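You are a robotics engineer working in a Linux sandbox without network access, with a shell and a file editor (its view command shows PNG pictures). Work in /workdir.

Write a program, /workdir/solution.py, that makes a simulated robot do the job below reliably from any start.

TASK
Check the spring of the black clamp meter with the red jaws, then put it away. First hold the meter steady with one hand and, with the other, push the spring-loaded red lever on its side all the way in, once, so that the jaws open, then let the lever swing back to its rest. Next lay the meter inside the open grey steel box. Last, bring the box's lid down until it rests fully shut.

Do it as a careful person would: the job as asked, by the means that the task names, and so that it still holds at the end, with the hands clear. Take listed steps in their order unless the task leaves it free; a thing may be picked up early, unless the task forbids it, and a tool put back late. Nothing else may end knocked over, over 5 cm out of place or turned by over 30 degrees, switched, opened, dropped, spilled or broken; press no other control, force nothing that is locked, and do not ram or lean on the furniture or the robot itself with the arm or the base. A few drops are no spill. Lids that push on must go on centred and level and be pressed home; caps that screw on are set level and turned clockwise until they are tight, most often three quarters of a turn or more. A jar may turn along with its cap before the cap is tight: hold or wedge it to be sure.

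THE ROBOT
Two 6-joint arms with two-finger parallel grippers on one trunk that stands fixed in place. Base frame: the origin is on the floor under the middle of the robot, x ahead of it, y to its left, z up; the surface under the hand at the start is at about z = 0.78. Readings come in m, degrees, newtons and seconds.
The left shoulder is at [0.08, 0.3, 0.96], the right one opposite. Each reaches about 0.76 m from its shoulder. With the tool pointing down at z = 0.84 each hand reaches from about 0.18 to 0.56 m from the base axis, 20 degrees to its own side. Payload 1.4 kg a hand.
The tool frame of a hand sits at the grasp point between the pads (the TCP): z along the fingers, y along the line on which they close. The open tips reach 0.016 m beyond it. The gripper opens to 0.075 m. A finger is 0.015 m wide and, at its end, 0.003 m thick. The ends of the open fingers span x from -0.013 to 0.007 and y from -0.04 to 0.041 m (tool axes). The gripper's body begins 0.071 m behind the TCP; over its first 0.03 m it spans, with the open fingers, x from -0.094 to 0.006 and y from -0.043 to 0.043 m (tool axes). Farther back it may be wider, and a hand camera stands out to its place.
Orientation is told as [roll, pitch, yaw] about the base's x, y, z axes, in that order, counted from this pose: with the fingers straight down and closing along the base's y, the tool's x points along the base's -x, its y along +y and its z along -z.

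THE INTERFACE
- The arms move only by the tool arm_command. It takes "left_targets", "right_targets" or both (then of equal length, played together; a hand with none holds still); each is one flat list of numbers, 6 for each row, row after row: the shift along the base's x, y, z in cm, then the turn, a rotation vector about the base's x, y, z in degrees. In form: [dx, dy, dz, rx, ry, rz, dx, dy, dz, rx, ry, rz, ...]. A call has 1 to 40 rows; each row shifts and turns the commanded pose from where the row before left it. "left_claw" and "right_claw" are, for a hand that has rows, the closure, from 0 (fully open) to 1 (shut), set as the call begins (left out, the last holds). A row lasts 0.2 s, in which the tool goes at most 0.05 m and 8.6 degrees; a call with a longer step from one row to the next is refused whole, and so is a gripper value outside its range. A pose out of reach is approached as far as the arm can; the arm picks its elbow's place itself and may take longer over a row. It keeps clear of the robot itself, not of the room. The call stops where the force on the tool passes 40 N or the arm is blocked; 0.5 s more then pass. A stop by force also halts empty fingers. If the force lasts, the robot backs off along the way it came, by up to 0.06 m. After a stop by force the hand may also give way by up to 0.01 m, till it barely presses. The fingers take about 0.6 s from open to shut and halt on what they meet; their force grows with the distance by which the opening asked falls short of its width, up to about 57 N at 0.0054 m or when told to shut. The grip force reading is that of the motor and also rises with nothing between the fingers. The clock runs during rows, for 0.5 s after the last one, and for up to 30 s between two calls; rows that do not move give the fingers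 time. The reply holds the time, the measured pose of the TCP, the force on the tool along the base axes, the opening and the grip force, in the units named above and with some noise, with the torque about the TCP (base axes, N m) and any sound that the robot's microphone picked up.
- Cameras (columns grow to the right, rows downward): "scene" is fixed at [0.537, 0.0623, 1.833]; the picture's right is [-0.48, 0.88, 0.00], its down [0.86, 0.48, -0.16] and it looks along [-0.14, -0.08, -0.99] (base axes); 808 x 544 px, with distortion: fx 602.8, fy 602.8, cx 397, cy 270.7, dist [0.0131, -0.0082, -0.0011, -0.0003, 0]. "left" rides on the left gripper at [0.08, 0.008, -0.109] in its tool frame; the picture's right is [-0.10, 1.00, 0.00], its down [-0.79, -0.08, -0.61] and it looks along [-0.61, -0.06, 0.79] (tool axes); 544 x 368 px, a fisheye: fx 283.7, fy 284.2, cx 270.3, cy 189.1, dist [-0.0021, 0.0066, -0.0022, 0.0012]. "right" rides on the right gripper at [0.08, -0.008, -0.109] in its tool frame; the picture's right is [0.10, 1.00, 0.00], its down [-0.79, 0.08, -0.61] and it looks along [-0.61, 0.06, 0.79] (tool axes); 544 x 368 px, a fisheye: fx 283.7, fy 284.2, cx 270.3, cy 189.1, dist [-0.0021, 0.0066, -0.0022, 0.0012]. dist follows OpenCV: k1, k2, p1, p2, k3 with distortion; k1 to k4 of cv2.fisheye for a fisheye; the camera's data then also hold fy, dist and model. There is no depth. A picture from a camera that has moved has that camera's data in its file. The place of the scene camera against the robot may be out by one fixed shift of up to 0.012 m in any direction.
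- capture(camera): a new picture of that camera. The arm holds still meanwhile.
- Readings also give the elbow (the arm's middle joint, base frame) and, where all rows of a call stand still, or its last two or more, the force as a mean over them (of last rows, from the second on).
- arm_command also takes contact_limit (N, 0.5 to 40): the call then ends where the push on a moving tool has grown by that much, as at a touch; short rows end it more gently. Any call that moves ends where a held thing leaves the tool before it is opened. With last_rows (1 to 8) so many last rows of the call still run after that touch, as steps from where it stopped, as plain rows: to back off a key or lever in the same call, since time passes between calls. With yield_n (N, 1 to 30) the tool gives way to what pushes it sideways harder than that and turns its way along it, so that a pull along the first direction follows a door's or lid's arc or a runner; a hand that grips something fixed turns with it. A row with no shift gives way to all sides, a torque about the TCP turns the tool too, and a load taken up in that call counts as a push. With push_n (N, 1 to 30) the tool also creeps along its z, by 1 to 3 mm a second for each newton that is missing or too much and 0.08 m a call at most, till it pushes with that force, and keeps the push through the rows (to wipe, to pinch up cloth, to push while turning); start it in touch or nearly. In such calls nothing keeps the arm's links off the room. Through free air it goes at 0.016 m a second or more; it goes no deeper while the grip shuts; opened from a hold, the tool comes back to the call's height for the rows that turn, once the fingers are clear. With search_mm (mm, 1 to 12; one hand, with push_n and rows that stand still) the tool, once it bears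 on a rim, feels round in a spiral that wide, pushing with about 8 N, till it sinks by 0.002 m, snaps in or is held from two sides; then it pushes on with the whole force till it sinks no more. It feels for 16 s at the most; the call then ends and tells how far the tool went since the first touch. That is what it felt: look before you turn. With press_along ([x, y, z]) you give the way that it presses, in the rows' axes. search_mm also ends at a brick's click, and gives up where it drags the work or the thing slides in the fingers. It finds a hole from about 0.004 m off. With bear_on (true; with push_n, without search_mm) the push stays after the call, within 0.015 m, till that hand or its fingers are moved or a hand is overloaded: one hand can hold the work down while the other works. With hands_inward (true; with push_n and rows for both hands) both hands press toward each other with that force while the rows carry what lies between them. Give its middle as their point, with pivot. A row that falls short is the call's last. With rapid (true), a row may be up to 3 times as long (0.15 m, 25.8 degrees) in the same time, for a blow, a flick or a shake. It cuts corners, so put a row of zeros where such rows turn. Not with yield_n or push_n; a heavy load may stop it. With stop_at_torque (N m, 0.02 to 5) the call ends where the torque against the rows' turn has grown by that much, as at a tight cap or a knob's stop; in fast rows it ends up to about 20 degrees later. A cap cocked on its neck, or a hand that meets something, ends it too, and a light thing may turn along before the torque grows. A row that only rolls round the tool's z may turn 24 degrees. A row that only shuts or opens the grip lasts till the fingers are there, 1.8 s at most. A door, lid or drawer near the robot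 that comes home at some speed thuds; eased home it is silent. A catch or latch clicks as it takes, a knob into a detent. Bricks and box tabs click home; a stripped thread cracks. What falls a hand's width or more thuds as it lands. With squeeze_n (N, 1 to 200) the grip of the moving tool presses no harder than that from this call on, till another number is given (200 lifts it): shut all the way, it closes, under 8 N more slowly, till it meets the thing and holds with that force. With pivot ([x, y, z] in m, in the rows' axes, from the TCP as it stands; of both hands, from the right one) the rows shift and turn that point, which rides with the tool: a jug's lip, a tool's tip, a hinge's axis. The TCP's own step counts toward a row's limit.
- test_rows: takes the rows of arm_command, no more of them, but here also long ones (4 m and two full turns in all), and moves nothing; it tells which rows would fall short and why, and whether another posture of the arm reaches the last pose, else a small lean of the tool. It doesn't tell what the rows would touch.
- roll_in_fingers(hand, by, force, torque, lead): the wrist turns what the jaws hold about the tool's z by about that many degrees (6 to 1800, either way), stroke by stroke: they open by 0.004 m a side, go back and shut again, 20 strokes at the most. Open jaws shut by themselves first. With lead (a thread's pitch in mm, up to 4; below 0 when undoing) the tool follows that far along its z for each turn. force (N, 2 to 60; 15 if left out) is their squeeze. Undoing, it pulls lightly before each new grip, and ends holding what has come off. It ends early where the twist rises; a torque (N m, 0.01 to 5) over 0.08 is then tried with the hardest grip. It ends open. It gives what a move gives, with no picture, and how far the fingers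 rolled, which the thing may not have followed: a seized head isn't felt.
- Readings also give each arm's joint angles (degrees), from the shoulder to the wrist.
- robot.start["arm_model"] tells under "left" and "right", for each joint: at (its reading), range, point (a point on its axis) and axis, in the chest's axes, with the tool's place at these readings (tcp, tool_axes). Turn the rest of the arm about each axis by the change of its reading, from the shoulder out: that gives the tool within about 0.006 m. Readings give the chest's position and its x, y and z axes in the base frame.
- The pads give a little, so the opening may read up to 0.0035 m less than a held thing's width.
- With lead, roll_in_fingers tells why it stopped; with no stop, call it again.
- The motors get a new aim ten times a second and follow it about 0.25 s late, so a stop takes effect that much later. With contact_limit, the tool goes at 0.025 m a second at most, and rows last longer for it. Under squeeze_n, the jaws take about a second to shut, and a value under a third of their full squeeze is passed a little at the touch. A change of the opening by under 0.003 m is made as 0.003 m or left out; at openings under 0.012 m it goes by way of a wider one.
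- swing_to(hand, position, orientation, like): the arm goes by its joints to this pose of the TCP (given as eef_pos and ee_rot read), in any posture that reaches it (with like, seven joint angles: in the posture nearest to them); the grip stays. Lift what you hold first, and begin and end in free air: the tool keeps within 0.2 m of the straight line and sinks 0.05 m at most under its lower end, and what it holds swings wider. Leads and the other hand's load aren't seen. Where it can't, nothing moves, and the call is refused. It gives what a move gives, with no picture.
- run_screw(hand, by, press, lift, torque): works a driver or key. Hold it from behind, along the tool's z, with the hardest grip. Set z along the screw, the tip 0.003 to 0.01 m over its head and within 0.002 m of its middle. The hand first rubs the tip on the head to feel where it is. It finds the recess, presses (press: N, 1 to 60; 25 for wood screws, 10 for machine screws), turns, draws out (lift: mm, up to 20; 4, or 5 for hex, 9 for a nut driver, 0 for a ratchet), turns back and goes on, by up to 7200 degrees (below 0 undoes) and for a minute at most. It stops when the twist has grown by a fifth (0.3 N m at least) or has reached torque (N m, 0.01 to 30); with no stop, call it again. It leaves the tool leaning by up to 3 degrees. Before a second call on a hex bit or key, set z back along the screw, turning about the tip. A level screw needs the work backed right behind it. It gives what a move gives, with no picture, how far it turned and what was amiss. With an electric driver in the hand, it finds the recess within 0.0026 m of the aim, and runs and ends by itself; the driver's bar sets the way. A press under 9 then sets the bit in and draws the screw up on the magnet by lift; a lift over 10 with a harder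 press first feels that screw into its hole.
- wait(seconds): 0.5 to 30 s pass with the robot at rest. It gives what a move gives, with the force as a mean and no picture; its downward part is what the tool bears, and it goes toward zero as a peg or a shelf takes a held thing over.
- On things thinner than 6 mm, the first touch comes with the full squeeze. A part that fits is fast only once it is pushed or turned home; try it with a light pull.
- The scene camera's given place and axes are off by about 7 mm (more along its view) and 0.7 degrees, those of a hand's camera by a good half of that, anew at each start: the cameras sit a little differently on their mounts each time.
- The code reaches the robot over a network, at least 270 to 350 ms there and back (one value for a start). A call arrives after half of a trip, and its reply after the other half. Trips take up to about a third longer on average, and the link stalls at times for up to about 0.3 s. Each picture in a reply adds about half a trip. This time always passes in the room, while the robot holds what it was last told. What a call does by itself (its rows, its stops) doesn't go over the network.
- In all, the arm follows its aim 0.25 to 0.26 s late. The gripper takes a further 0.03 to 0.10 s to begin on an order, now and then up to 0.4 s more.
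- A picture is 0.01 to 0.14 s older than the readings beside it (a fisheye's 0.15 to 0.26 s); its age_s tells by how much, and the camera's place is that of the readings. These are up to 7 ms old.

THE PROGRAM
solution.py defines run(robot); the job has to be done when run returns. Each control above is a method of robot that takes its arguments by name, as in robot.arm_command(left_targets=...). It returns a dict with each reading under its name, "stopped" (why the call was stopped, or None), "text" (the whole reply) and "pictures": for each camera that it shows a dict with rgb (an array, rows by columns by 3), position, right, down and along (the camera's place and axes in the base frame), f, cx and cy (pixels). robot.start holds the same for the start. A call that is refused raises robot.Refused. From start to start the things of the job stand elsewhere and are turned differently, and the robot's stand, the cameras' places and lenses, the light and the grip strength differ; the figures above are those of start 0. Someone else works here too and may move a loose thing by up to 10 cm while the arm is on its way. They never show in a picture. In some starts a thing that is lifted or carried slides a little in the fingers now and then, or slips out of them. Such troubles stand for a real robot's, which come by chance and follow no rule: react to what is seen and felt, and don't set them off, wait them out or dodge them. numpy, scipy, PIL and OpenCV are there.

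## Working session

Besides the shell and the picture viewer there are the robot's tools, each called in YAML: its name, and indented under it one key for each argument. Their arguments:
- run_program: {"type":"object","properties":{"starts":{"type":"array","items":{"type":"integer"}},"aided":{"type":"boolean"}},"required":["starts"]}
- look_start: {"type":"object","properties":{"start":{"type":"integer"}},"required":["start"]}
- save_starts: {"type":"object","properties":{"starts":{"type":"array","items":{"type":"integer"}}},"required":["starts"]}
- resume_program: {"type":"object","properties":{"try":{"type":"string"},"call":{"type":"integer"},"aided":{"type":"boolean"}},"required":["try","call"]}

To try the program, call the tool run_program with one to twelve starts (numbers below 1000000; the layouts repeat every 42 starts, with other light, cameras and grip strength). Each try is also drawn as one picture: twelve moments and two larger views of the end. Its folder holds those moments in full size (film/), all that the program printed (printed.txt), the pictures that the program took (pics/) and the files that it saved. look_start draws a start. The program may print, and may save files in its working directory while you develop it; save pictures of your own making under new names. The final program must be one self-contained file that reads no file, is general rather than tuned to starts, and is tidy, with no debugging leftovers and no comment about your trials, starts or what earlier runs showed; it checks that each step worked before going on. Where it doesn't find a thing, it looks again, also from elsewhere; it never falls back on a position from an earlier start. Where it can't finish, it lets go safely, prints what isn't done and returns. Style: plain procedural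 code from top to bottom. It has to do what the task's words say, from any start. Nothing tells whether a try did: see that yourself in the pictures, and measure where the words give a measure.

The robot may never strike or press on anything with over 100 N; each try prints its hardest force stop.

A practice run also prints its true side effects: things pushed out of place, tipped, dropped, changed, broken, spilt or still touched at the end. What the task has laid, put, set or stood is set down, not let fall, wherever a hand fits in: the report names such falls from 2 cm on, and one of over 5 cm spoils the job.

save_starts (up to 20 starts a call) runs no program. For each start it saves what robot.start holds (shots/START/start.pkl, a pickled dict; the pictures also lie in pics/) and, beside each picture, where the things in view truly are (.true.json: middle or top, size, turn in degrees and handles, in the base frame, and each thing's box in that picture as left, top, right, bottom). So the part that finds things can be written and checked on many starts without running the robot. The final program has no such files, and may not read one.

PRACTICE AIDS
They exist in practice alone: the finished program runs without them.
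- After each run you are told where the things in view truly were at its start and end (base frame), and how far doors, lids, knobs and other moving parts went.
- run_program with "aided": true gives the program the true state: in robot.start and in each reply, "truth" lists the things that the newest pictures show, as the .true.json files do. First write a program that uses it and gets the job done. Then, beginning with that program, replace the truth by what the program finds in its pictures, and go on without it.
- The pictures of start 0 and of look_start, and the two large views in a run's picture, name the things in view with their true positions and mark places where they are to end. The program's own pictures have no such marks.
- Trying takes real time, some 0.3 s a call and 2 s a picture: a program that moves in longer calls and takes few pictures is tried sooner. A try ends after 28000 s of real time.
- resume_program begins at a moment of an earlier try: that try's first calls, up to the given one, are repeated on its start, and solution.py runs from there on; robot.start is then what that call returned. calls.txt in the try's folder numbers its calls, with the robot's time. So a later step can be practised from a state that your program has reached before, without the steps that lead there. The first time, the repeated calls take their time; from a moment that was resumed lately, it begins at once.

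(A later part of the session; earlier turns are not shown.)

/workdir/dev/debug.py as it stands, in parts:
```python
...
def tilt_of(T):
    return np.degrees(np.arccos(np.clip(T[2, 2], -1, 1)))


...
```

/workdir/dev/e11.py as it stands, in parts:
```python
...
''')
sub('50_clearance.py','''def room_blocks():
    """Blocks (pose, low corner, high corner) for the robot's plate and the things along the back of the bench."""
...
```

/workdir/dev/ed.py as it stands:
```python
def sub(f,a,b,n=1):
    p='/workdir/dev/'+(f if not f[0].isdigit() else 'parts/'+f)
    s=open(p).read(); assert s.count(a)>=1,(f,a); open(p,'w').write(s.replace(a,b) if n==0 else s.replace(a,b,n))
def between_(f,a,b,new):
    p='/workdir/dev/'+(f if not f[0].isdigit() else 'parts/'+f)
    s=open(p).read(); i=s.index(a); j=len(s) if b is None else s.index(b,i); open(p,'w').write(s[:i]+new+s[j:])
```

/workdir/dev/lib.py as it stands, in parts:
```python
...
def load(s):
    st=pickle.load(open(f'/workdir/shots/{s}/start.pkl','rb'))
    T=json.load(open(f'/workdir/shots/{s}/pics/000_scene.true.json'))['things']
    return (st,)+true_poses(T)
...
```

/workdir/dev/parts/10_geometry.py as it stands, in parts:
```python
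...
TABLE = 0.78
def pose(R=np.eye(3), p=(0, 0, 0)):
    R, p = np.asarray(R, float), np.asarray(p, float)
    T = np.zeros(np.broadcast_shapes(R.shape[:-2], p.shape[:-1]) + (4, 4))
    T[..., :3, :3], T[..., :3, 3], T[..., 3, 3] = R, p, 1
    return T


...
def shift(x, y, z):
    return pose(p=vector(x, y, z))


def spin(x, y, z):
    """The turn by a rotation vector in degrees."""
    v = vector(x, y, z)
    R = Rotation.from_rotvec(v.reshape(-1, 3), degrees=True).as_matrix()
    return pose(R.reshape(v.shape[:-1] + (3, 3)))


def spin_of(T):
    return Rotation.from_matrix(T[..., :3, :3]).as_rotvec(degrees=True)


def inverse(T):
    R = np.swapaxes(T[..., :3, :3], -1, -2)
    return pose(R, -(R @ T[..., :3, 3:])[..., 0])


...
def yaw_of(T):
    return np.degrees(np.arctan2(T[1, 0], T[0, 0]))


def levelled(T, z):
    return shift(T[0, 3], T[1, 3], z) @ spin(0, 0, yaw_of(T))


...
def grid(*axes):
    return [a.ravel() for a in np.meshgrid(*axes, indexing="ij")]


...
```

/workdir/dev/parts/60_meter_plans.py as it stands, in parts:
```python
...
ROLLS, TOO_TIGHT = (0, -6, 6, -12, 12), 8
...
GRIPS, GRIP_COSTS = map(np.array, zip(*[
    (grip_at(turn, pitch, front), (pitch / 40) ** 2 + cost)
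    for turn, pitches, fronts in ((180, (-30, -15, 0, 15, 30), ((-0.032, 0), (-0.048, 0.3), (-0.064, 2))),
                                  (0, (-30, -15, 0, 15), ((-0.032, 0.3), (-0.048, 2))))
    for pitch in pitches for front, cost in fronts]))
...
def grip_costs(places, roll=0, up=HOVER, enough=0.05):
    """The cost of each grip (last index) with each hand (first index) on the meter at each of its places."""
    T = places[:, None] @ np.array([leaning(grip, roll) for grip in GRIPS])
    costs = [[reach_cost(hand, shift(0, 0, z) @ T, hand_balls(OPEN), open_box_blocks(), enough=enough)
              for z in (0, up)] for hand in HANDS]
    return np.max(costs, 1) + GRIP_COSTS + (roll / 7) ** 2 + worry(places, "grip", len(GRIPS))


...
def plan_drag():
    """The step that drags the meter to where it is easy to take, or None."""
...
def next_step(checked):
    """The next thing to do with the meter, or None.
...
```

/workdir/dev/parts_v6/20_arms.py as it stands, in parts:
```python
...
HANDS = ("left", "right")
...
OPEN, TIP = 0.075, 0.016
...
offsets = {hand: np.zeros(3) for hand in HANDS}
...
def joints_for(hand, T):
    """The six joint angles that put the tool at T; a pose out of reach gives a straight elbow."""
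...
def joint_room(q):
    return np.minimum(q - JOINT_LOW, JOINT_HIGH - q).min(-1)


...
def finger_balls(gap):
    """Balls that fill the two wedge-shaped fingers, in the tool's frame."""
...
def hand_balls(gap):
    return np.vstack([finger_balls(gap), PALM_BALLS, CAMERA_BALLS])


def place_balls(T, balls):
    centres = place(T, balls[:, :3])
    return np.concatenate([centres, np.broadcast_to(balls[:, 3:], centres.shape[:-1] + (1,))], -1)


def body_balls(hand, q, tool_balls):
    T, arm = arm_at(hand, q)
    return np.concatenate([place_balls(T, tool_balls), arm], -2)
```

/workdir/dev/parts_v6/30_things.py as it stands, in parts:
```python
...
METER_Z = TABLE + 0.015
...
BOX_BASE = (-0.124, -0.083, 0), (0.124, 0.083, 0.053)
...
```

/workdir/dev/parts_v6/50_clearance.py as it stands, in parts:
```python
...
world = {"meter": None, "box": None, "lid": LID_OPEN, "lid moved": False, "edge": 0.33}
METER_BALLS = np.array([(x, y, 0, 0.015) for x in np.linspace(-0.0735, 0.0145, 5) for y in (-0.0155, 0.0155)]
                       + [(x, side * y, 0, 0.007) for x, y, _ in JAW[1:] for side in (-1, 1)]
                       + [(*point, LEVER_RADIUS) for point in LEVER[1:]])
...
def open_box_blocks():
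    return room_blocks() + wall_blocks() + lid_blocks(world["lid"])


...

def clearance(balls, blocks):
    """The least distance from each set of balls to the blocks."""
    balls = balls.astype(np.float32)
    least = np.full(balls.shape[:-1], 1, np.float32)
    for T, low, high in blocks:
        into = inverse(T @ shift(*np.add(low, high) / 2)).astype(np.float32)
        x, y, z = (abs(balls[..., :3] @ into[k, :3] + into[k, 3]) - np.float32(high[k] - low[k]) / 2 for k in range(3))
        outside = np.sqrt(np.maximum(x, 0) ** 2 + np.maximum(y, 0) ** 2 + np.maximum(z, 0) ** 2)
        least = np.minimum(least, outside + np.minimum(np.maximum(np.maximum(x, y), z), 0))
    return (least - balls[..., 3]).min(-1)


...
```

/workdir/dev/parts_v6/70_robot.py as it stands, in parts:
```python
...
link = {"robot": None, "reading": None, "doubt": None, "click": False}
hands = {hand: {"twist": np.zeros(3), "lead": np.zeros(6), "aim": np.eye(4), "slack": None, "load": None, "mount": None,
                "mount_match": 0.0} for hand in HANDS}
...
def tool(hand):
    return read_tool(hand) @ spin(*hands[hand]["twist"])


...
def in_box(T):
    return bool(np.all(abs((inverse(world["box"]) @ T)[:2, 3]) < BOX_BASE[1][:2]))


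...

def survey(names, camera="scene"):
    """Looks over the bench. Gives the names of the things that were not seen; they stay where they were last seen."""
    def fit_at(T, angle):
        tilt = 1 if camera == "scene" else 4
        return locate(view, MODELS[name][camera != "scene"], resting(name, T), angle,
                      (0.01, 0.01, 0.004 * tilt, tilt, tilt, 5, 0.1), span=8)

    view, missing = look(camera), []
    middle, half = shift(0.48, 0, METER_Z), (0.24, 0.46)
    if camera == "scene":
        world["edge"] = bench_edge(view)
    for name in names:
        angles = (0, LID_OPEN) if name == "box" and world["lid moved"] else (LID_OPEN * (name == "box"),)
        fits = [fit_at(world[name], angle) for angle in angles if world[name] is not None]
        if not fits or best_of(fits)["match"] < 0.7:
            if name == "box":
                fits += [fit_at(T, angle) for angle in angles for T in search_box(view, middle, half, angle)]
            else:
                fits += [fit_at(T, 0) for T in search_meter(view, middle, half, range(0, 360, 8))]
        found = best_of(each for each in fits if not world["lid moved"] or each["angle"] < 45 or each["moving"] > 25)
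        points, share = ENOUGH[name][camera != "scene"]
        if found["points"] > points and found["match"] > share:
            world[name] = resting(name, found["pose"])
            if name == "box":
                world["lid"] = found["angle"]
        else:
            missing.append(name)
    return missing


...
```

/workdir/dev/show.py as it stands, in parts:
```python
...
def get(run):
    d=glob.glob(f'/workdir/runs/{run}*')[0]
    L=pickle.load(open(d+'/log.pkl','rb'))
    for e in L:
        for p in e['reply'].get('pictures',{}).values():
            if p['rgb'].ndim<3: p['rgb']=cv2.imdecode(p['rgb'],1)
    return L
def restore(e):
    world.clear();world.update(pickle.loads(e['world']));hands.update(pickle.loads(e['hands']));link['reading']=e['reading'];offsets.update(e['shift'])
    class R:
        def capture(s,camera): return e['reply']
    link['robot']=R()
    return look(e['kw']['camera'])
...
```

```bash
cd /workdir; ls runs | tail -20; ls runs/062_start226; ls runs/062_start226/film; tail -30 runs/062_start226/trace.txt; sed -n 100,125p runs/062_start226/calls.txt | cut -c1-200; cat dev/debug.py; cat dev/show.py; cat dev/build.py
```

```text
059_start222
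059_start223
060_start214
060_start217
061_start17
061_start20
061_start28
061_start38
062_start224
062_start225
062_start226
062_start227
062_start228
062_start229
062_start230
062_start231
062_start232
062_start233
062_start234
062_start235
calls.txt
film
film.png
log.pkl
pics
printed.txt
solution.py
trace.txt
00_0s.png
01_15s.png
02_30s.png
03_53s.png
04_73s.png
05_98s.png
06_117s.png
07_142s.png
08_176s.png
09_211s.png
10_234s.png
11_267s.png
117 cap right lever -0.0 lid 105.0 M (504 126 823 y-14) 16 B (480 177 780 y95) 0
  adopt right offset [-4.8 -2.7 -8.9] twist [-0.9  2.2  6. ] mount 0.99
  fit 117 box 0.93/135 a105.0 mv72 n1
118 t236 r 4  [344.6   9.6 984.7] F [-0.3 -0.7  1.9] gap 74.6 
119 cap right lever -0.0 lid 105.0 M (504 126 823 y-14) 16 B (480 177 780 y95) 0
  adopt right offset [ -2.7  -0.7 -11.3] twist [-1.2  3.1  5.3] mount 0.99
  fit 119 box 0.93/85 a105.0 mv57 n1
120 t238 r 2  [341.1   7.  986.8] F [ 4.8  2.5 -2.1] gap 74.6 
121 t241 r 13  [348.8  63.9 967.8] F [-2.2 -3.5  1.5] gap 74.6 
122 t246 r 20  [520.3  78.  896.7] F [-7.  -3.4 -0.7] gap 75.0 
123 cap right lever -0.0 lid 7.9 M (504 126 823 y-14) 16 B (480 177 780 y95) 0
  fit 123 box 0.82/102 a7.3 mv68 n3
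  lidangle 7.3 true 7.9 offset [  0.9  -0.8 -14.2]
124 t249 r 5  [518.3  79.2 901.9] F [ 8.4  3.7 -4. ] gap 75.0 
125 t252 r 14  [521.5  35.3 917.8] F [ 5.7  3.5 -1.6] gap 74.6 
126 cap right lever -0.0 lid 3.9 M (503 125 822 y-13) 15 B (480 177 780 y95) 0
  fit 126 box 0.92/113 a3.7 mv79 n3
  lidangle 3.7 true 3.9 offset [  5.4  -0.9 -10.4]
127 t255 r 5  [527.4  29.  926.7] F [-6.6 -0.9 -0.3] gap 74.6 
128 cap right lever -0.0 lid 3.9 M (503 125 822 y-13) 15 B (480 177 780 y95) 0
  fit 128 box 0.99/110 a3.5 mv86 n3
  lidangle 3.5 true 3.9 offset [  6.3   1.  -11.1]
129 t258 r 7  [533.6  12.6 926.2] F [-7.5 -0.5  0. ] gap 74.6 
130 cap right lever -0.0 lid 3.9 M (503 125 822 y-13) 15 B (480 177 780 y95) 0
  fit 130 box 0.98/112 a3.4 mv88 n3
  lidangle 3.4 true 3.9 offset [  6.6   2.5 -11.6]
131 t266 r 29  [ 237.8 -553.7  949.1] F [ 2.7 -2.   0.9] gap 74.6 
132 cap scene lever -0.0 lid 3.9 M (503 125 822 y-13) 15 B (480 177 780 y95) 0
  fit 132 box 0.68/136 a-0.0 mv40 n14
  survey missing [] edge 0.396 (490 135 799 y-9) (472 177 780 y-86)
100 192.7 s arm_command
101 194.0 s arm_command
102 196.7 s arm_command
103 197.2 s capture
104 199.0 s arm_command
105 200.8 s arm_command
106 201.2 s capture
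107 203.1 s arm_command
108 204.8 s arm_command
109 205.2 s capture
110 210.7 s arm_command
111 212.2 s arm_command
112 214.3 s arm_command
113 219.6 s arm_command
114 219.9 s capture
115 221.5 s capture
116 233.1 s arm_command
117 233.5 s capture
118 235.5 s arm_command
119 235.8 s capture
120 237.5 s arm_command
121 241.1 s arm_command
122 246.0 s arm_command
123 246.3 s capture
124 248.7 s arm_command
125 252.4 s arm_command
# ================= development only
import pickle,warnings,time,traceback
warnings.simplefilter('ignore')
np.set_printoptions(precision=1,suppress=True,linewidth=200)
def tilt_of(T):
    return np.degrees(np.arccos(np.clip(T[2, 2], -1, 1)))


LOG=[];OUT=open('trace.txt','w')
def say(*a): print(*a,file=OUT,flush=True)
def _err(A,B): return np.round(np.r_[(A[:3,3]-B[:3,3])*1000,spin_of(A@inverse(B))],1)
TRUTH={}
def _truth(r):
    for t in r.get('truth',[]):
        if t['name']=='clamp meter': TRUTH['meter']=shift(*t['centre'])@spin(0,0,t['yaw']);TRUTH['tilt']=t.get('tilt')
        if t['name']=='cash box' and 'centre' in t: TRUTH['box']=shift(*t['centre'][:2],TABLE)@spin(0,0,t['yaw']);TRUTH['btilt']=t.get('tilt')
        if t['name']=='cash box lid': TRUTH['lid']=t['now']
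        if t['name']=='clamp meter jaw lever': TRUTH['lever']=t['now']
def _p(T): return '(%d %d %d y%d)'%(*np.round(1000*T[:3,3]),round(yaw_of(T)))
class Spy:
    def __init__(s,robot): s.r=robot;s.start=robot.start;s.Refused=robot.Refused;s.n=0;_truth(robot.start)
    def __getattr__(s,name):
        def f(**kw):
            state={'world':pickle.dumps(world),'hands':pickle.dumps(hands),'done':dict(done),'shift':dict(offsets),'reading':link['reading']}
            r=getattr(s.r,name)(**kw);s.n+=1;_truth(r)
            keep=dict(r,pictures={c:dict(p,rgb=cv2.imencode('.png',p['rgb'])[1]) for c,p in r.get('pictures',{}).items()})
            state['reading']={k:v for k,v in state['reading'].items() if k!='pictures'}
            LOG.append({'n':s.n,'name':name,'kw':kw,'reply':keep,'truth':dict(TRUTH),**state})
            extra=[l for l in r['text'].split('\n') if l and not any(l.startswith(k) for k in ('t:','left_','right_','chest','left joints','right joints','pic','['))]
            if name=='capture':
                say(s.n,'cap',kw['camera'],*(('lever',TRUTH.get('lever'),'lid',TRUTH.get('lid'),'M',_p(TRUTH['meter']),TRUTH['tilt'],'B',_p(TRUTH['box']),TRUTH['btilt']) if 'meter' in TRUTH and 'box' in TRUTH else ()))
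            else:
                h='left' if 'left_targets' in kw else 'right'
                if 'left_targets' in kw and 'right_targets' in kw: h=min(HANDS,key=lambda k:r[k+'_finger_gap'])
                say(s.n,'t%.0f'%r['t'],h[0],len(kw.get(h+'_targets',[]))//6,r['stopped'] or '',np.array(r[h+'_eef_pos'])*1000,'F',np.array(r[h+'_force']),'gap %.1f'%(1000*r[h+'_finger_gap']),' '.join(extra)[:150])
            return r
        return f
_adopt=adopt
def adopt(hand,offset,twist):
    _adopt(hand,offset,twist)
    say('  adopt',hand,'offset',1000*offset,'twist',twist,'mount %.2f'%hands[hand]['mount_match'])
_locate=locate
def locate(view,model,*a,**k):
    f=_locate(view,model,*a,**k)
    if LOG: LOG[-1].setdefault('fits',[]).append(('meter' if model is METER else 'box' if model is BOX or model is BOX_CLOSE else 'fingers',view['camera'],f))
    return f
_best_of=best_of
def _wrap(name,after):
    inner=globals()[name]
    def f(*a,**k):
        n=len(LOG)
        try: r=inner(*a,**k)
        except Setback as e:
            say('  !!',name,e);raise
        finally:
            for e in LOG[n:] if name in('spot','survey','check_load','lever_angle','lid_angle') else []:
                for kind in('meter','box'):
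                    F=[x[2] for x in e.get('fits',[]) if x[0]==kind]
                    if F:
                        b=_best_of(F);say('  fit',e['n'],kind,'%.2f/%d a%.1f mv%d n%d'%(b['match'],b['points'],b['angle'],b['moving'],len(F)))
        if after: after(r,*a)
        return r
    globals()[name]=f
def _step(r,*a):
    if r is None: return say('== NONE')
    if r[0]=='drag': return say('== drag',r[1],r[2],1000*r[3][:2],'from',_p(world['meter']))
    m='== check %s g%d p%d'%r[1:] if r[0]=='check' else '== carry %s g%d roll%d to %s%s'%(*r[1:4],_p(r[4]),' BOX' if in_box(r[4]) else '')
    say(m,'from',_p(world['meter']))
_wrap('spot',None);_wrap('survey',lambda r,*a:say('  survey missing',r,'edge %.3f'%world['edge'],*[_p(world[k]) for k in('meter','box') if world[k] is not None]))
_wrap('check_load',lambda r,h:say('  load',_err(inverse(hands[h]['load']),np.eye(4))[:3],'tilt %.1f'%tilt_of(tool(h)@hands[h]['load'])))
_wrap('lever_angle',lambda r,h:say('  angle %.1f'%r,'true',TRUTH.get('lever'),'pusher at',(inverse(world['meter'])@tool(OTHER[h]))[:3,3]*1000))
_wrap('lid_angle',lambda r,h:say('  lidangle %.1f'%r,'true',TRUTH.get('lid'),'offset',1000*offsets[h]));_wrap('next_step',_step);_wrap('next_move',None);_wrap('stand_back',None)
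_wrap('plan_lid',lambda r:say('== lid',r and (r[0],r[1],len(r[2]))))
_run=run
def run(robot):
    try: _run(Spy(robot))
    finally: pickle.dump(LOG,open('log.pkl','wb'))
"""show.py run [n n n...] : captures of a run with best fits"""
from lib import *
import sys
def get(run):
    d=glob.glob(f'/workdir/runs/{run}*')[0]
    L=pickle.load(open(d+'/log.pkl','rb'))
    for e in L:
        for p in e['reply'].get('pictures',{}).values():
            if p['rgb'].ndim<3: p['rgb']=cv2.imdecode(p['rgb'],1)
    return L
def restore(e):
    world.clear();world.update(pickle.loads(e['world']));hands.update(pickle.loads(e['hands']));link['reading']=e['reading'];offsets.update(e['shift'])
    class R:
        def capture(s,camera): return e['reply']
    link['robot']=R()
    return look(e['kw']['camera'])
if __name__=='__main__':
    L=get(sys.argv[1]);ns=[int(a) for a in sys.argv[2:]];ims=[]
    for e in L:
        if e['name']!='capture' or (ns and e['n'] not in ns): continue
        v=restore(e);items=[];txt=''
        for name in ('meter','box'):
            F=[f for f in e.get('fits',[]) if f[0]==name]
            if F:
                _,v['camera'],f=max(F,key=lambda f:f[2]['score']);items.append((BOX_CLOSE if name=='box' and e['kw']['camera']!='scene' else MODELS[name][0],f['pose'],f['angle'],(0,255,0) if name=='meter' else (0,255,255)));txt+=' %s %.2f/%d'%(name,f['match'],f['points'])
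        im=draw(v,items,1,os.environ.get('MASK','0')=='1')
        if im.shape[0]!=368: im=cv2.resize(im,(544,368),interpolation=cv2.INTER_AREA)
        cv2.putText(im,'%d %s'%(e['n'],e['kw']['camera'])+txt,(5,360),0,0.55,(255,255,0),1,cv2.LINE_AA);ims.append(im)
    sheet(ims,min(len(ims),4 if len(ims)>9 else 3))
"""build.py [RUN:CALL] [extra files]: RUN:CALL embeds the program's state as it was before the next call"""
import glob,sys,pickle,base64
src=''.join(open(f).read() for f in sorted(glob.glob('/workdir/dev/parts/*.py')))
for f in sys.argv[1:]:
    if ':' in f:
        run,n=f.split(':');L=pickle.load(open(glob.glob(f'/workdir/runs/{run}*')[0]+'/log.pkl','rb'))
        e=[e for e in L if e['n']==int(n)+1][0]
        b=base64.b64encode(pickle.dumps((pickle.loads(e['world']),pickle.loads(e['hands']),e['shift'],e.get('done',{}),e['reading'] and {k:v for k,v in e['reading'].items() if k not in('pictures','truth','arm_model')}))).decode()
        src+=f'\nimport pickle,base64\ndef restore_state(robot):\n    w,h,s,d,r=pickle.loads(base64.b64decode({b!r}));world.update(w);done.update(d)\n    for k in h: hands[k].update(h[k])\n    link.update(robot=robot,reading=r);offsets.update(s)\n'
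    else: src+='\n'+open('/workdir/dev/'+f).read()
open('/workdir/solution.py','w').write(src.rstrip()+'\n')
compile(src,'solution.py','exec')
```

```bash
cd /workdir; grep -n "" runs/062_start226/trace.txt | sed -n 150,215p | cut -c1-200; cat runs/062_start226/printed.txt; cd dev; python show.py 062_start226 106 109 114 115
```

```text
150:  survey missing [] edge 0.396 (499 -42 795 y17) (473 179 780 y94)
151:== carry left g15 roll0 to (473 179 799 y-86) BOX from (499 -42 795 y17)
152:94 t185 l 29  [474.3 -48.9 858.1] F [ 4.1 -3.9  1.8] gap 74.6 
153:95 cap left lever -0.0 lid 105.0 M (507 -47 795 y16) 0 B (480 177 780 y95) 0
154:  adopt left offset [-17.  -10.7   9.8] twist [ 2.9 -3.1 -3.7] mount 0.78
155:  fit 95 meter 0.90/202 a-0.0 mv39 n1
156:96 t188 l 5  [474.6 -48.3 833.5] F [ 2.5 -3.8  1.8] gap 74.6 
157:97 t189 l 3  [465.  -40.6 816.3] F [-4.9  6.  -0.1] gap 74.8 
158:98 t191 l 3  [472.  -47.7 829.4] F [ 8.4 -8.6 -1. ] gap 74.6 
159:99 cap left lever -0.0 lid 105.0 M (507 -47 795 y16) 0 B (480 177 780 y95) 0
160:  adopt left offset [-22.1  -8.4   2.2] twist [ 3.8 -3.  -4. ] mount 0.86
161:  fit 99 meter 0.90/178 a0.0 mv31 n1
162:100 t193 l 2  [472.7 -46.7 828.5] F [ 3.4 -3.2 -1.3] gap 74.6 
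163:101 t194 l 2  [476.1 -47.7 836.7] F [ 2.6 -3.1 -0.6] gap 74.6 
164:102 t197 l 9  [477.2 -48.4 808. ] F [-1.1  1.1  1.3] gap 74.6 
165:103 cap left lever -0.0 lid 105.0 M (507 -47 795 y16) 0 B (480 177 780 y95) 0
166:  adopt left offset [-19.7  -9.7   4.2] twist [ 4.1 -2.9 -4.3] mount 0.93
167:  fit 103 meter 0.90/169 a0.0 mv26 n1
168:104 t199 l 3  [472.1 -47.  795.3] F [-0.6  1.   2.3] gap 74.6 
169:105 t201 l 1  [472.4 -47.3 795.1] F [0.7 0.2 2.1] gap 59.7 
170:106 cap left lever -0.0 lid 105.0 M (507 -46 795 y16) 0 B (480 177 780 y95) 0
171:  fit 106 meter 0.89/108 a-0.0 mv10 n1
172:  load [-46.9  -0.2   4. ] tilt 0.1
173:107 t203 l 4  [467.7 -44.4 797. ] F [ 6.  -6.  -3.6] gap 59.7 
174:108 t205 l 4  [467.  -44.2 817.3] F [10.2 -9.7 -4.3] gap 59.7 
175:109 cap left lever -0.0 lid 105.0 M (501 -43 815 y17) 1 B (480 177 780 y95) 0
176:  fit 109 meter 0.91/107 a-0.0 mv9 n1
177:  load [-46.3  -0.2   3.9] tilt 0.7
178:110 t211 l 38 stopped in row 18 (left hand): the held thing left the tool; the commanded pose is now the measured one [548.9 159.1 944.9] F [ 3.2 -0.6  1.6] gap 0.0 stopped in row 18 (left hand): 
179:  !! next_move the robot stopped (stopped in row 18 (left hand): the held thing left the tool; the commanded pose is now the measured one)
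180:111 t212 l 1  [547.7 158.8 946. ] F [-5.3  1.8 -1.9] gap 75.0 
181:112 t214 l 6  [547.7 156.9 988.6] F [-9.1  1.6 -4.1] gap 75.0 
182:113 t220 l 20  [237.1 554.  943.6] F [ 0.9 -1.1  1.2] gap 75.0 
183:114 cap scene lever -0.0 lid 105.0 M (504 126 823 y-14) 16 B (480 177 780 y95) 0
184:  fit 114 box 0.70/232 a105.0 mv76 n7
185:  survey missing [] edge 0.396 (499 -42 795 y17) (473 179 780 y94)
186:115 cap scene lever -0.0 lid 105.0 M (504 126 823 y-14) 16 B (480 177 780 y95) 0
187:  fit 115 meter 0.83/215 a0.0 mv64 n7
188:  survey missing [] edge 0.396 (490 135 799 y-9) (473 179 780 y94)
189:== NONE
190:== lid ('right', 7, 12)
191:116 t233 r 36  [341.5  -7.9 976.2] F [-1.4 -0.7  0.9] gap 74.6 
192:117 cap right lever -0.0 lid 105.0 M (504 126 823 y-14) 16 B (480 177 780 y95) 0
193:  adopt right offset [-4.8 -2.7 -8.9] twist [-0.9  2.2  6. ] mount 0.99
194:  fit 117 box 0.93/135 a105.0 mv72 n1
195:118 t236 r 4  [344.6   9.6 984.7] F [-0.3 -0.7  1.9] gap 74.6 
196:119 cap right lever -0.0 lid 105.0 M (504 126 823 y-14) 16 B (480 177 780 y95) 0
197:  adopt right offset [ -2.7  -0.7 -11.3] twist [-1.2  3.1  5.3] mount 0.99
198:  fit 119 box 0.93/85 a105.0 mv57 n1
199:120 t238 r 2  [341.1   7.  986.8] F [ 4.8  2.5 -2.1] gap 74.6 
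200:121 t241 r 13  [348.8  63.9 967.8] F [-2.2 -3.5  1.5] gap 74.6 
201:122 t246 r 20  [520.3  78.  896.7] F [-7.  -3.4 -0.7] gap 75.0 
202:123 cap right lever -0.0 lid 7.9 M (504 126 823 y-14) 16 B (480 177 780 y95) 0
203:  fit 123 box 0.82/102 a7.3 mv68 n3
204:  lidangle 7.3 true 7.9 offset [  0.9  -0.8 -14.2]
205:124 t249 r 5  [518.3  79.2 901.9] F [ 8.4  3.7 -4. ] gap 75.0 
206:125 t252 r 14  [521.5  35.3 917.8] F [ 5.7  3.5 -1.6] gap 74.6 
207:126 cap right lever -0.0 lid 3.9 M (503 125 822 y-13) 15 B (480 177 780 y95) 0
208:  fit 126 box 0.92/113 a3.7 mv79 n3
209:  lidangle 3.7 true 3.9 offset [  5.4  -0.9 -10.4]
210:127 t255 r 5  [527.4  29.  926.7] F [-6.6 -0.9 -0.3] gap 74.6 
211:128 cap right lever -0.0 lid 3.9 M (503 125 822 y-13) 15 B (480 177 780 y95) 0
212:  fit 128 box 0.99/110 a3.5 mv86 n3
213:  lidangle 3.5 true 3.9 offset [  6.3   1.  -11.1]
214:129 t258 r 7  [533.6  12.6 926.2] F [-7.5 -0.5  0. ] gap 74.6 
215:130 cap right lever -0.0 lid 3.9 M (503 125 822 y-13) 15 B (480 177 780 y95) 0
Setback: the robot stopped (stopped in row 18 (left hand): the held thing left the tool; the commanded pose is now the measured one)
Not done: laying the meter in the box; shutting the lid
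```

View /workdir/view/c1.png

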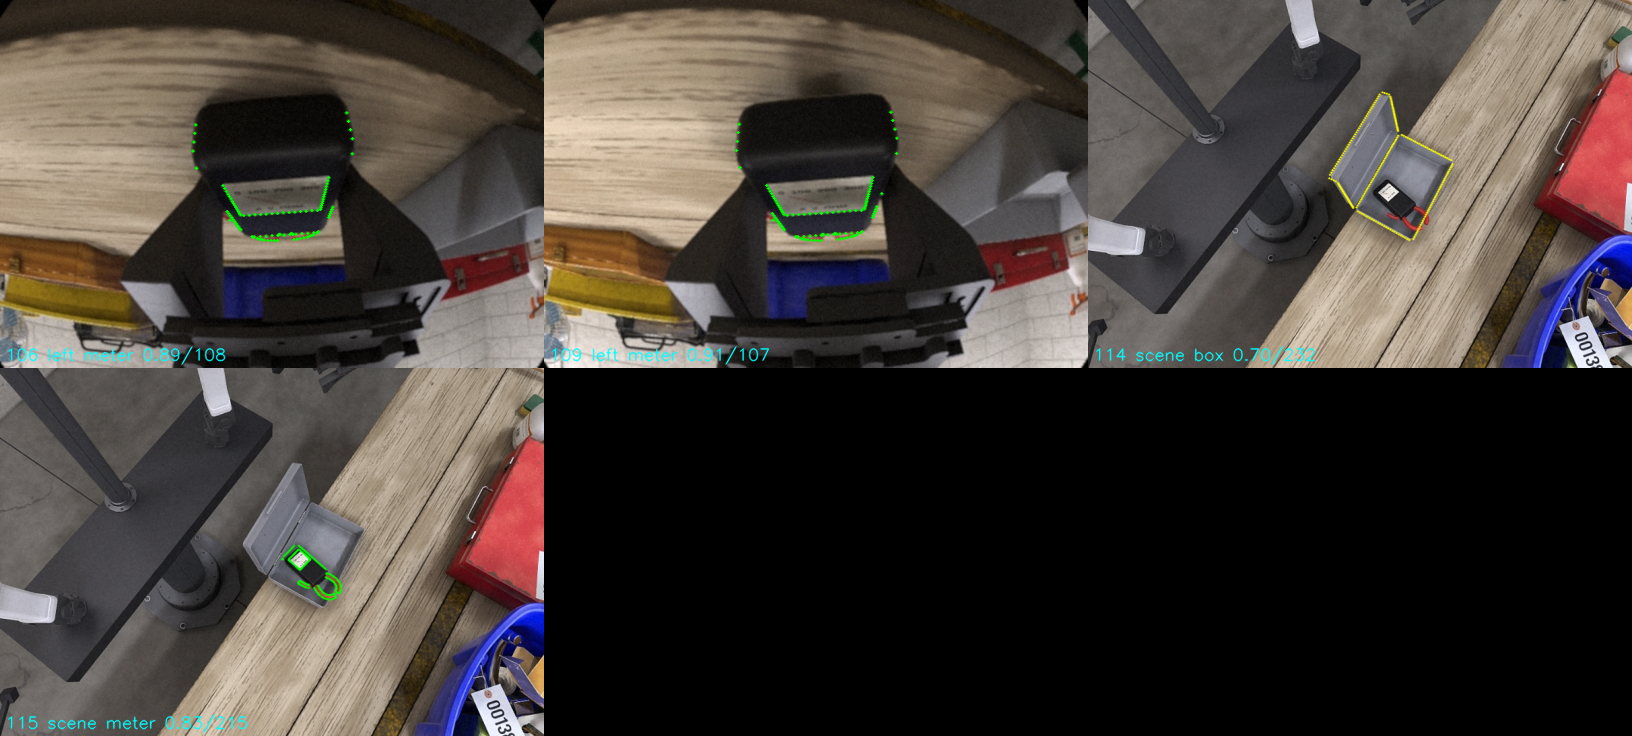

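```bash
cd /workdir/runs; ls -d 0[3-6]* | wc -l; grep -l "left the tool" 0[3-6]*/trace.txt | wc -l; for f in $(grep -l "left the tool" 0*/trace.txt); do echo "== $f"; grep -A12 "^[0-9].*left the tool" $f | grep -E "^[0-9].*left the tool|cap scene" | cut -c1-190 | sed 's/(.... hand): the held thing left the tool; the commanded pose is now the measured one//; s/(..... hand): the held thing left the tool; the commanded pose is now the measured one//' | awk '!s[$2$3]++'; done
```

```text
127
17
== 023_start0/trace.txt
17 t38 r 3 stopped in row 3  [ 501.5 -291.7  837.1] F [ 0.6  0.5 -0.1] gap 0.0 stopped in row 3 (right h
21 cap scene lever -0.0 lid 105.0 M (497 -253 795 y82) 0 B (568 152 780 y89) 0
35 t70 r 3 stopped in row 1  [ 501.  -296.8  835.1] F [-0.6 -0.2 -0.2] gap 0.0 stopped in row 1 (right h
== 034_start24/trace.txt
142 t302 r 27 stopped in row 14  [453.8 -43.  874. ] F [-0.1 -0.4 -0.2] gap 0.0 stopped in row 14 (right
146 cap scene lever -0.0 lid 105.0 M (431 -72 795 y-164) 0 B (537 249 780 y174) 0
== 036_start3/trace.txt
96 t171 r 30 stopped in row 9  [ 468.7 -201.3  845.1] F [ 0.3 -0.7  0.9] gap 0.0 stopped in row 9 (right
100 cap scene lever -0.0 lid 105.0 M (439 -223 795 y-170) 0 B (533 58 780 y-50) 0
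== 037_start38/trace.txt
142 t282 l 30 stopped in row 7  [449.1 256.9 834.1] F [ 0.3 -0.8 -0.1] gap 0.0 stopped in row 7 (left han
146 cap scene lever -0.0 lid 105.0 M (436 218 795 y-95) 0 B (530 -2 780 y-179) 0
== 038_start26/trace.txt
93 t201 l 40 stopped in row 6  [320.2 -99.9 882.8] F [-0.7  0.2  0.6] gap 0.0 stopped in row 6 (left hand
98 cap scene lever -0.0 lid 105.0 M (357 -84 795 y23) 0 B (357 232 780 y-107) 0
== 039_start10/trace.txt
40 t90 r 4 stopped in row 4  [390.7 -51.6 849.3] F [-1.2 -0.4  0.4] gap 0.0 stopped in row 4 (right hand
44 cap scene lever -0.0 lid 105.0 M (379 -85 795 y-134) 0 B (394 249 780 y-91) 0
== 039_start4/trace.txt
111 t215 l 33 stopped in row 5  [ 368.7 -126.9  903. ] F [ 1.1 -0.8  1. ] gap 0.0 stopped in row 5 (left 
116 cap scene lever -0.0 lid 105.0 M (400 -110 795 y11) 0 B (542 118 780 y166) 0
== 040_start42/trace.txt
18 t42 r 17 stopped in row 8  [ 457.  -206.2  840.8] F [ 0.  -0.2  0.3] gap 0.0 stopped in row 8 (right 
22 cap scene lever -0.0 lid 105.0 M (486 -194 795 y60) 0 B (568 152 780 y89) 0
35 t80 r 12 stopped in row 5  [ 444.1 -173.5  837. ] F [-1.3 -0.7 -0.6] gap 0.0 stopped in row 5 (right 
== 040_start45/trace.txt
19 t38 r 3 stopped in row 1  [ 563.3 -177.7  838.6] F [-1.1 -0.5 -0.3] gap 0.0 stopped in row 1 (right h
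23 cap scene lever -0.0 lid 105.0 M (543 -211 795 y-120) 0 B (533 58 780 y-50) 0
== 040_start62/trace.txt
44 t107 r 22 stopped in row 18  [ 375.9 -219.3  829.7] F [ 0.8 -0.5 -0.6] gap 0.0 stopped in row 18 (rig
48 cap scene lever -0.0 lid 105.0 M (417 -222 795 y34) 0 B (471 78 780 y-174) 0
== 040_start66/trace.txt
125 t238 l 39 stopped in row 9  [478.2 -15.5 983.3] F [ 1.8 -1.2  0.7] gap 0.0 stopped in row 9 (left han
129 cap scene lever -0.0 lid 105.0 M (478 -9 795 y40) 0 B (537 249 780 y174) 0
== 058_start1107/trace.txt
20 t48 r 15 stopped in row 11  [ 440.4 -136.1  866.5] F [ 0.4 -1.   0.3] gap 0.0 stopped in row 11 (righ
24 cap scene lever -0.0 lid 105.0 M (476 -133 795 y26) 0 B (482 287 780 y179) 0
== 059_start213/trace.txt
104 t195 r 30 stopped in row 25  [ 473.1 -149.3  839.3] F [ 0.1 -0.9 -0.7] gap 0.0 stopped in row 25 (ri
108 cap scene lever -0.0 lid 105.0 M (478 -196 795 y-88) 0 B (533 58 780 y-50) 0
149 t277 l 17 stopped in row 6  [484.8 -86.1 916.7] F [-0.7 -0.7 -0.1] gap 0.0 stopped in row 6 (left han
== 059_start216/trace.txt
24 t66 r 10 stopped in row 7  [ 423.1 -103.5  838.6] F [-0.3  0.5  0.7] gap 0.0 stopped in row 7 (right 
28 cap scene lever -0.0 lid 105.0 M (449 -80 795 y107) 0 B (409 216 780 y-34) 0
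42 t107 r 17 stopped in row 17  [385.3 -69.2 831.4] F [ 0.2  0.  -0.2] gap 0.0 stopped in row 17 (right 
== 059_start220/trace.txt
124 t243 l 40 stopped in row 7  [439.7 -18.7 883. ] F [ 0.2 -2.6  0.2] gap 0.0 stopped in row 7 (left han
128 cap scene lever -0.0 lid 105.0 M (436 -35 795 y-140) 0 B (394 249 780 y-91) 0
== 059_start222/trace.txt
132 t250 l 18 stopped in row 5  [398.7 -40.6 893.9] F [-2.9  3.2 -0.5] gap 0.0 stopped in row 5 (left han
136 cap scene lever -0.0 lid 105.0 M (367 -30 795 y163) 0 B (397 200 780 y-88) 0
149 t286 l 18 stopped in row 6  [414.6 -13.  913.7] F [-0.3  0.4 -0.3] gap 0.0 stopped in row 6 (left han
== 062_start226/trace.txt
110 t211 l 38 stopped in row 18  [548.9 159.1 944.9] F [ 3.2 -0.6  1.6] gap 0.0 stopped in row 18 (left h
114 cap scene lever -0.0 lid 105.0 M (504 126 823 y-14) 16 B (480 177 780 y95) 0
== 062_start229/trace.txt
99 t183 l 18 stopped in row 6  [408.1 -46.3 908.7] F [-0.2  0.6 -0.6] gap 0.0 stopped in row 6 (left hand
103 cap scene lever -0.0 lid 105.0 M (454 -51 795 y-6) 0 B (502 153 780 y-101) 0
```

```bash
cd /workdir/dev; cp -r parts parts_v7; cat ed.py; cat lib.py | head -60; cat t66.py | head -60; grep -n "in_box\|resting" parts/*
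```

```text
def sub(f,a,b,n=1):
    p='/workdir/dev/'+(f if not f[0].isdigit() else 'parts/'+f)
    s=open(p).read(); assert s.count(a)>=1,(f,a); open(p,'w').write(s.replace(a,b) if n==0 else s.replace(a,b,n))
def between_(f,a,b,new):
    p='/workdir/dev/'+(f if not f[0].isdigit() else 'parts/'+f)
    s=open(p).read(); i=s.index(a); j=len(s) if b is None else s.index(b,i); open(p,'w').write(s[:i]+new+s[j:])
import glob,os,pickle,json,warnings,time
warnings.simplefilter('ignore')
for f in sorted(glob.glob('/workdir/dev/parts/*.py')): exec(compile(open(f).read(),f,'exec'))
np.set_printoptions(precision=4,suppress=True,linewidth=170)
STARTS=sorted(int(d) for d in os.listdir('/workdir/shots') if os.path.exists(f'/workdir/shots/{d}/start.pkl'))
def tilt_of(T):
    return np.degrees(np.arccos(np.clip(T[2, 2], -1, 1)))


def load(s):
    st=pickle.load(open(f'/workdir/shots/{s}/start.pkl','rb'))
    T=json.load(open(f'/workdir/shots/{s}/pics/000_scene.true.json'))['things']
    return (st,)+true_poses(T)
def true_poses(T):
    m=[t for t in T if t['name']=='clamp meter'];b=[t for t in T if t['name']=='cash box' and 'centre' in t]
    return (shift(*m[0]['centre'])@spin(0,0,m[0]['yaw']) if m else None),(shift(*b[0]['centre'][:2],TABLE)@spin(0,0,b[0]['yaw']) if b else None)
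def d_tool(r,h): return pose(Rotation.from_euler('xyz',r[h+'_ee_rot'],degrees=True).as_matrix(),r[h+'_eef_pos'])@DOWN
def d_cam(p): return pose(Rotation.from_matrix(np.array([p['right'],p['down'],p['along']]).T).as_matrix(),p['position'])
def d_view(r,pic,cam,cov=True):
    B=[]
    for h in SIDE:
        q=np.delete(r[h+'_joint angles'],2);g=r[h+'_finger_gap']
        if h==cam:
            if cov: B.append(place_balls(d_tool(r,h),np.vstack([finger_balls(g),PALM_BALLS]))+[0,0,0,0.004])
        else: B.append(body_balls(h,q,hand_balls(g))+[0,0,0,0.012])
    return make_view(pic,d_cam(pic),np.vstack(B))
def draw(view,items,sc=1,mask=True):
    im=view['rgb'][:,:,::-1].copy()
    if mask: im[view['reach']<FAR]=im[view['reach']<FAR]*0.7+np.array([60,0,0])
    im=cv2.resize(im,None,fx=sc,fy=sc,interpolation=cv2.INTER_CUBIC)
    for model,T,a,col in items:
        p,mv,c,n,_=outline(view,model,T,a)
        for u,v in project(view,place(inverse(view['camera'])@T,posed(model,p,mv,a))):
            cv2.circle(im,(int((u+.5)*sc*8-4),int((v+.5)*sc*8-4)),8,col,-1,cv2.LINE_AA,3)
    return im
def sheet(ims,cols,path='/workdir/view/c1.png'):
    ims=list(ims)
    while len(ims)%cols: ims.append(np.zeros_like(ims[0]))
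    cv2.imwrite(path,np.vstack([np.hstack(ims[i:i+cols]) for i in range(0,len(ims),cols)]))
def err(A,B): return np.round(np.r_[(A[:3,3]-B[:3,3])*1000,spin_of(A@inverse(B))],1)
def d_mount(r,pic,h):
    v=make_view(pic,d_cam(pic),np.zeros((0,4)));tool=d_tool(r,h);m=fingers_model(r[h+'_finger_gap'])
    g=locate(v,m,tool,0,(.003,.003,.006,.2,.2,.2,.1),v['camera'],8)
    return inverse(g['pose'])@v['camera'],g['match']
def d_hview(r,pic,h,mount):
    B=[]
    for k in SIDE:
        q=np.delete(r[k+'_joint angles'],2);g=r[k+'_finger_gap']
        if k==h: B.append(place_balls(d_tool(r,k),np.vstack([finger_balls(g),PALM_BALLS]))+[0,0,0,0.002])
        else: B.append(body_balls(k,q,hand_balls(g))+[0,0,0,0.012])
    return make_view(pic,d_tool(r,h)@mount,np.vstack(B))
from lib import *
import sys
def cases():
    if os.path.exists('cases.pkl'): return pickle.load(open('cases.pkl','rb'))
    rng=np.random.default_rng(1);out=[];seen=set()
    for s in STARTS:
        if s%42 in seen: continue
        st,M,B=load(s)
        if M is None or B is None: continue
        seen.add(s%42)
        v=d_view(st,st['pictures']['scene'],'scene');edge=bench_edge(v)
        edge=0.247+0.05*round((edge-0.25)/0.05)
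        world.update(box=B,edge=edge,meter=M)
        for k in range(6): out.append((s%42,'rest',edge,B,shift(*rng.normal(0,0.003,2),0)@M))
        n=0
        while n<40:
            a=rng.uniform(0,2*np.pi);d=rng.uniform(0.045,0.1)
            M2=shift(d*np.cos(a),d*np.sin(a),0)@M@spin(0,0,rng.uniform(-20,20));b=place_balls(M2,METER_BALLS)
            if clearance(b,[(B,*BOX_BASE)])<0.028 or clearance(b,room_blocks())<0.02 or M2[0,3]<edge+0.02: continue
            out.append((s%42,'moved',edge,B,shift(*rng.normal(0,0.003,2),0)@M2));n+=1
    pickle.dump(out,open('cases.pkl','wb'));return out
def setup(c): world.update(edge=c[2],box=c[3],meter=c[4],lid=LID_OPEN)
if __name__=='__main__':
    C=cases();bad=[]
    for i,c in enumerate(C):
        setup(c)
        t=np.array([grip_costs(c[4][None],r) for r in ROLLS])
        if np.isinf(t.min()): bad.append(i)
    import collections
    print(len(C),len(bad),collections.Counter((C[i][0],C[i][1]) for i in bad))
    pickle.dump(bad,open('bad.pkl','wb'))
parts/60_meter_plans.py:175:    if in_box(meter) or not good.any():
parts/70_robot.py:214:def in_box(T):
parts/70_robot.py:218:def resting(name, T):
parts/70_robot.py:222:    return levelled(T, METER_Z + 0.004 * (world["box"] is not None and in_box(T)))
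parts/70_robot.py:229:        return locate(view, MODELS[name][camera != "scene"], resting(name, T), angle,
parts/70_robot.py:247:            world[name] = resting(name, found["pose"])
parts/70_robot.py:286:    """Looks at a resting thing with the hand's camera, to learn exactly how the hand stands to it.
parts/80_task.py:11:    travel(hand, shift(0, 0, OVER_BOX if in_box(T) else HOVER) @ T, within=0.01)
parts/80_task.py:27:        world["meter"] = resting("meter", tool(hand) @ hands[hand]["load"])
parts/80_task.py:135:    boxed = in_box(target)
parts/80_task.py:161:    move(hand, shift(0, 0, OVER_BOX if in_box(home) else OVER_BENCH) @ tool(hand), within=0.008)
parts/80_task.py:236:    step = None if done["laid"] and in_box(world["meter"]) else next_step(done["checked"])
parts/80_task.py:247:    elif done["checked"] and in_box(world["meter"]):
```

```bash
cd /workdir/dev; python - <<'E'
from ed import *
between_('70_robot.py','def in_box(T):','def survey(','')
sub('50_clearance.py','def clearance(balls, blocks):','''def in_box(T):
    return bool(np.all(abs((inverse(world["box"]) @ T)[:2, 3]) < BOX_BASE[1][:2]))


def resting(name, T):
    """The pose in which the thing rests there: level, unless it is the meter and lies across a wall of the box."""
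    if name == "box" or world["box"] is None:
        return levelled(T, TABLE if name == "box" else METER_Z)
    pitch, roll = grid(range(-40, 41, 2), range(-40, 41, 4))
    options = levelled(T, 0) @ spin(0, pitch, 0) @ spin(roll, 0, 0)
    x, y, z, radius = np.moveaxis(place_balls(inverse(world["box"]) @ options, METER_BALLS), -1, 0)
    across = ((abs(x) < BOX_BASE[1][0]) & (abs(y) < BOX_BASE[1][1])) != in_box(T)
    height = (np.where(across, BOX_BASE[1][2], 0.004 * in_box(T)) + radius - z).max(1)
    return shift(0, 0, height.min()) @ options[height.argmin()]


def stowed():
    return in_box(world["meter"]) and world["meter"][2, 2] > 0.995


def clearance(balls, blocks):''')
E
cat > t70.py <<'E'
from show import *
L=get('062_start226')
e=[e for e in L if e['n']==115][0]
v=restore(e)
class R:
    def capture(s,camera): return e['reply']
link['robot']=R()
print(survey(['meter']))
M=world['meter'];print(M[:3,3],yaw_of(M),tilt_of(M),spin_of(inverse(levelled(M,0))@M),stowed())
takes = np.array([grip_costs(M[None], roll) for roll in ROLLS])
print(takes.min((0,2,3)))
t=time.time();print(next_step(True),time.time()-t)
for T in (shift(0.5,-0.2,0),world['box']):
    print(resting('meter',T))
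E
python t70.py
```

```text
[]
[0.4944 0.1288 0.8203] -13.813429884993642 16.47973859455641 [  3.974  -15.9935   0.5585] False
[inf inf]
None 0.790541410446167
[[ 1.     0.     0.     0.5  ]
 [ 0.     1.     0.    -0.2  ]
 [ 0.     0.     1.     0.795]
 [ 0.     0.     0.     1.   ]]
[[-0.0763 -0.9971  0.      0.4727]
 [ 0.9971 -0.0763  0.      0.1794]
 [ 0.      0.      1.      0.799 ]
 [ 0.      0.      0.      1.    ]]
```

```bash
cd /workdir/dev; cat >> t70.py <<'E'
B=open_box_blocks();names=['plate','mast','b1','b2','b3','w1','w2','w3','w4','lid','handle']
for hand in HANDS:
  for g,G in enumerate(GRIPS):
    T=M@G;q=joints_for(hand,T);b=body_balls(hand,q,hand_balls(OPEN))
    gaps=[clearance(b,[k]) for k in B];k=np.argmin(gaps)
    part=np.argmin([clearance(b[i:i+1],[B[k]]) for i in range(len(b))])
    print(hand,g,'room %.0f'%joint_room(q),q.round(0),names[k],'%.0f'%(1000*gaps[k]),'ball',part,'of',len(finger_balls(OPEN)),len(hand_balls(OPEN)))
E
python t70.py | tail -48
```

```text
 [ 0.      0.      1.      0.799 ]
 [ 0.      0.      0.      1.    ]]
left 0 room -52 [  22.   49.   72.   73.   92. -170.] lid -13 ball 49 of 56 87
left 1 room -52 [  22.   46.   79.   69.   91. -170.] lid -27 ball 49 of 56 87
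left 2 room -52 [  22.   43.   85.   66.   91. -170.] lid -24 ball 51 of 56 87
left 3 room -52 [  23.   36.   96.   47.   94. -170.] lid -25 ball 59 of 56 87
left 4 room -52 [  23.   34.  101.   44.   94. -170.] lid -29 ball 79 of 56 87
left 5 room -51 [  23.   32.  106.   42.   94. -169.] lid -23 ball 61 of 56 87
left 6 room -53 [  24.   28.  116.   21.   97. -171.] lid -27 ball 51 of 56 87
left 7 room -52 [  24.   26.  120.   19.   97. -170.] lid -34 ball 78 of 56 87
left 8 room -52 [  24.   25.  124.   16.   97. -170.] lid -40 ball 76 of 56 87
left 9 room -54 [  25.   25.  132.   -8.   99. -172.] lid -48 ball 98 of 56 87
left 10 room -53 [  25.   24.  136.  -10.  100. -171.] lid -46 ball 99 of 56 87
left 11 room -53 [  26.   23.  140.  -13.  100. -171.] lid -39 ball 100 of 56 87
left 12 room -56 [  25.   31.  144.  -40.  102. -174.] lid -48 ball 100 of 56 87
left 13 room -55 [  26.   31.  148.  -44.  102. -173.] lid -33 ball 100 of 56 87
left 14 room -55 [  27.   31.  151.  -47.  103. -173.] lid -22 ball 72 of 56 87
left 15 room 42 [ 24.  25. 128. -18. 101.   5.] lid -28 ball 78 of 56 87
left 16 room 38 [ 24.  23. 132. -21. 101.   5.] lid -43 ball 78 of 56 87
left 17 room 57 [ 23.  29. 113.   8.  99.   7.] lid -17 ball 83 of 56 87
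left 18 room 53 [ 23.  27. 117.   6.  99.   7.] lid -17 ball 81 of 56 87
left 19 room 54 [22. 38. 93. 34. 96.  8.] handle -25 ball 86 of 56 87
left 20 room 57 [22. 36. 98. 31. 96.  8.] lid -16 ball 84 of 56 87
left 21 room 31 [21. 50. 72. 57. 94.  8.] lid -30 ball 86 of 56 87
left 22 room 35 [21. 47. 79. 53. 94.  9.] handle -19 ball 86 of 56 87
right 0 room -24 [  47.   80.   14.   90.   76. -121.] lid -31 ball 79 of 56 87
right 1 room -24 [  48.   80.   14.   90.   76. -120.] lid -25 ball 79 of 56 87
right 2 room -24 [  50.   80.   14.   89.   76. -118.] lid -25 ball 50 of 56 87
right 3 room -24 [  51.   80.   14.   83.   89. -116.] lid -29 ball 79 of 56 87
right 4 room -24 [  52.   80.   14.   82.   89. -115.] lid -24 ball 61 of 56 87
right 5 room -24 [  54.   80.   14.   82.   89. -113.] lid -31 ball 76 of 56 87
right 6 room -24 [  55.   81.   14.   75.  103. -113.] lid -24 ball 51 of 56 87
right 7 room -20 [  56.   80.   18.   73.  104. -111.] lid -34 ball 78 of 56 87
right 8 room -8 [  58.   74.   30.   67.  104. -110.] lid -40 ball 76 of 56 87
right 9 room 4 [  59.   70.   42.   53.  118. -111.] lid -45 ball 99 of 56 87
right 10 room 7 [  60.   69.   45.   52.  118. -109.] lid -42 ball 100 of 56 87
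right 11 room 10 [  62.   69.   48.   51.  119. -107.] lid -39 ball 100 of 56 87
right 12 room 7 [  62.   70.   53.   39.  133. -111.] handle -36 ball 99 of 56 87
right 13 room 9 [  64.   69.   54.   39.  133. -109.] handle -26 ball 100 of 56 87
right 14 room 11 [  65.   69.   55.   40.  134. -107.] lid -22 ball 72 of 56 87
right 15 room 5 [ 56.  68.  43.  46. 131.  61.] lid -28 ball 78 of 56 87
right 16 room 8 [ 57.  66.  46.  45. 131.  63.] lid -43 ball 78 of 56 87
right 17 room -24 [ 52.  80.  14.  69. 116.  62.] lid -18 ball 82 of 56 87
right 18 room -24 [ 54.  80.  14.  69. 117.  63.] lid -18 ball 81 of 56 87
right 19 room -24 [ 48.  80.  14.  75. 102.  60.] lid -17 ball 83 of 56 87
right 20 room -24 [ 50.  80.  14.  75. 102.  62.] lid -20 ball 82 of 56 87
right 21 room -24 [45. 81. 14. 82. 89. 58.] lid -17 ball 83 of 56 87
right 22 room -24 [47. 81. 14. 81. 89. 59.] lid -21 ball 72 of 56 87
```

```bash
cd /workdir/dev; cat > t71.py <<'E'
from lib import *
import sys
# poses along the real carries into the box
def slips():
    if os.path.exists('slips.pkl'): return pickle.load(open('slips.pkl','rb'))
    out=[]
    for d in sorted(glob.glob('/workdir/runs/05[5-9]*')+glob.glob('/workdir/runs/062*')):
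        if not os.path.exists(d+'/log.pkl'): continue
        L=pickle.load(open(d+'/log.pkl','rb'))
        for e in L:
            if e['name']!='arm_command': continue
            H=pickle.loads(e['hands']);W=pickle.loads(e['world'])
            for h in HANDS:
                r=e['kw'].get(h+'_targets')
                if r is None or H[h]['load'] is None or len(r)<60 or not e['done']['checked'] or len([k for k in e['kw'] if 'targets' in k])>1: continue
                hands.update(H);offsets.update(e['shift']);link['reading']=e['reading'];T=tool(h)
                for row in np.reshape(r,(-1,6)):
                    T=pose((spin(*row[3:])@T)[:3,:3],T[:3,3]+row[:3]/100)
                    out.append((d[14:],W['edge'],W['box'],T@H[h]['load']))
    pickle.dump(out,open('slips.pkl','wb'));return out
if __name__=='__main__':
    S=slips();print(len(S),len({s[0] for s in S}));import collections
    C=collections.Counter();bad=[]
    for i,s in enumerate(S):
        world.update(edge=s[1],box=s[2]);M=resting('meter',s[3]);world['meter']=M
        kind=('in' if in_box(M) else 'out')+('-tilt' if M[2,2]<0.995 else '-flat')
        t=min(grip_costs(M[None],r).min() for r in ROLLS)
        ok='grip' if np.isfinite(t) else 'drag' if plan_drag() else 'none'
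        C[kind,ok]+=1
        if ok=='none': bad.append(i)
    for k in sorted(C): print(k,C[k])
    pickle.dump(bad,open('slipbad.pkl','wb'))
E
time python t71.py
```

```text
1376 30
('in-flat', 'grip') 465
('in-flat', 'none') 19
('in-tilt', 'grip') 133
('in-tilt', 'none') 67
('out-flat', 'drag') 32
('out-flat', 'grip') 533
('out-flat', 'none') 6
('out-tilt', 'drag') 12
('out-tilt', 'grip') 84
('out-tilt', 'none') 25
real	0m58.977s
user	0m58.407s
sys	0m0.289s
```

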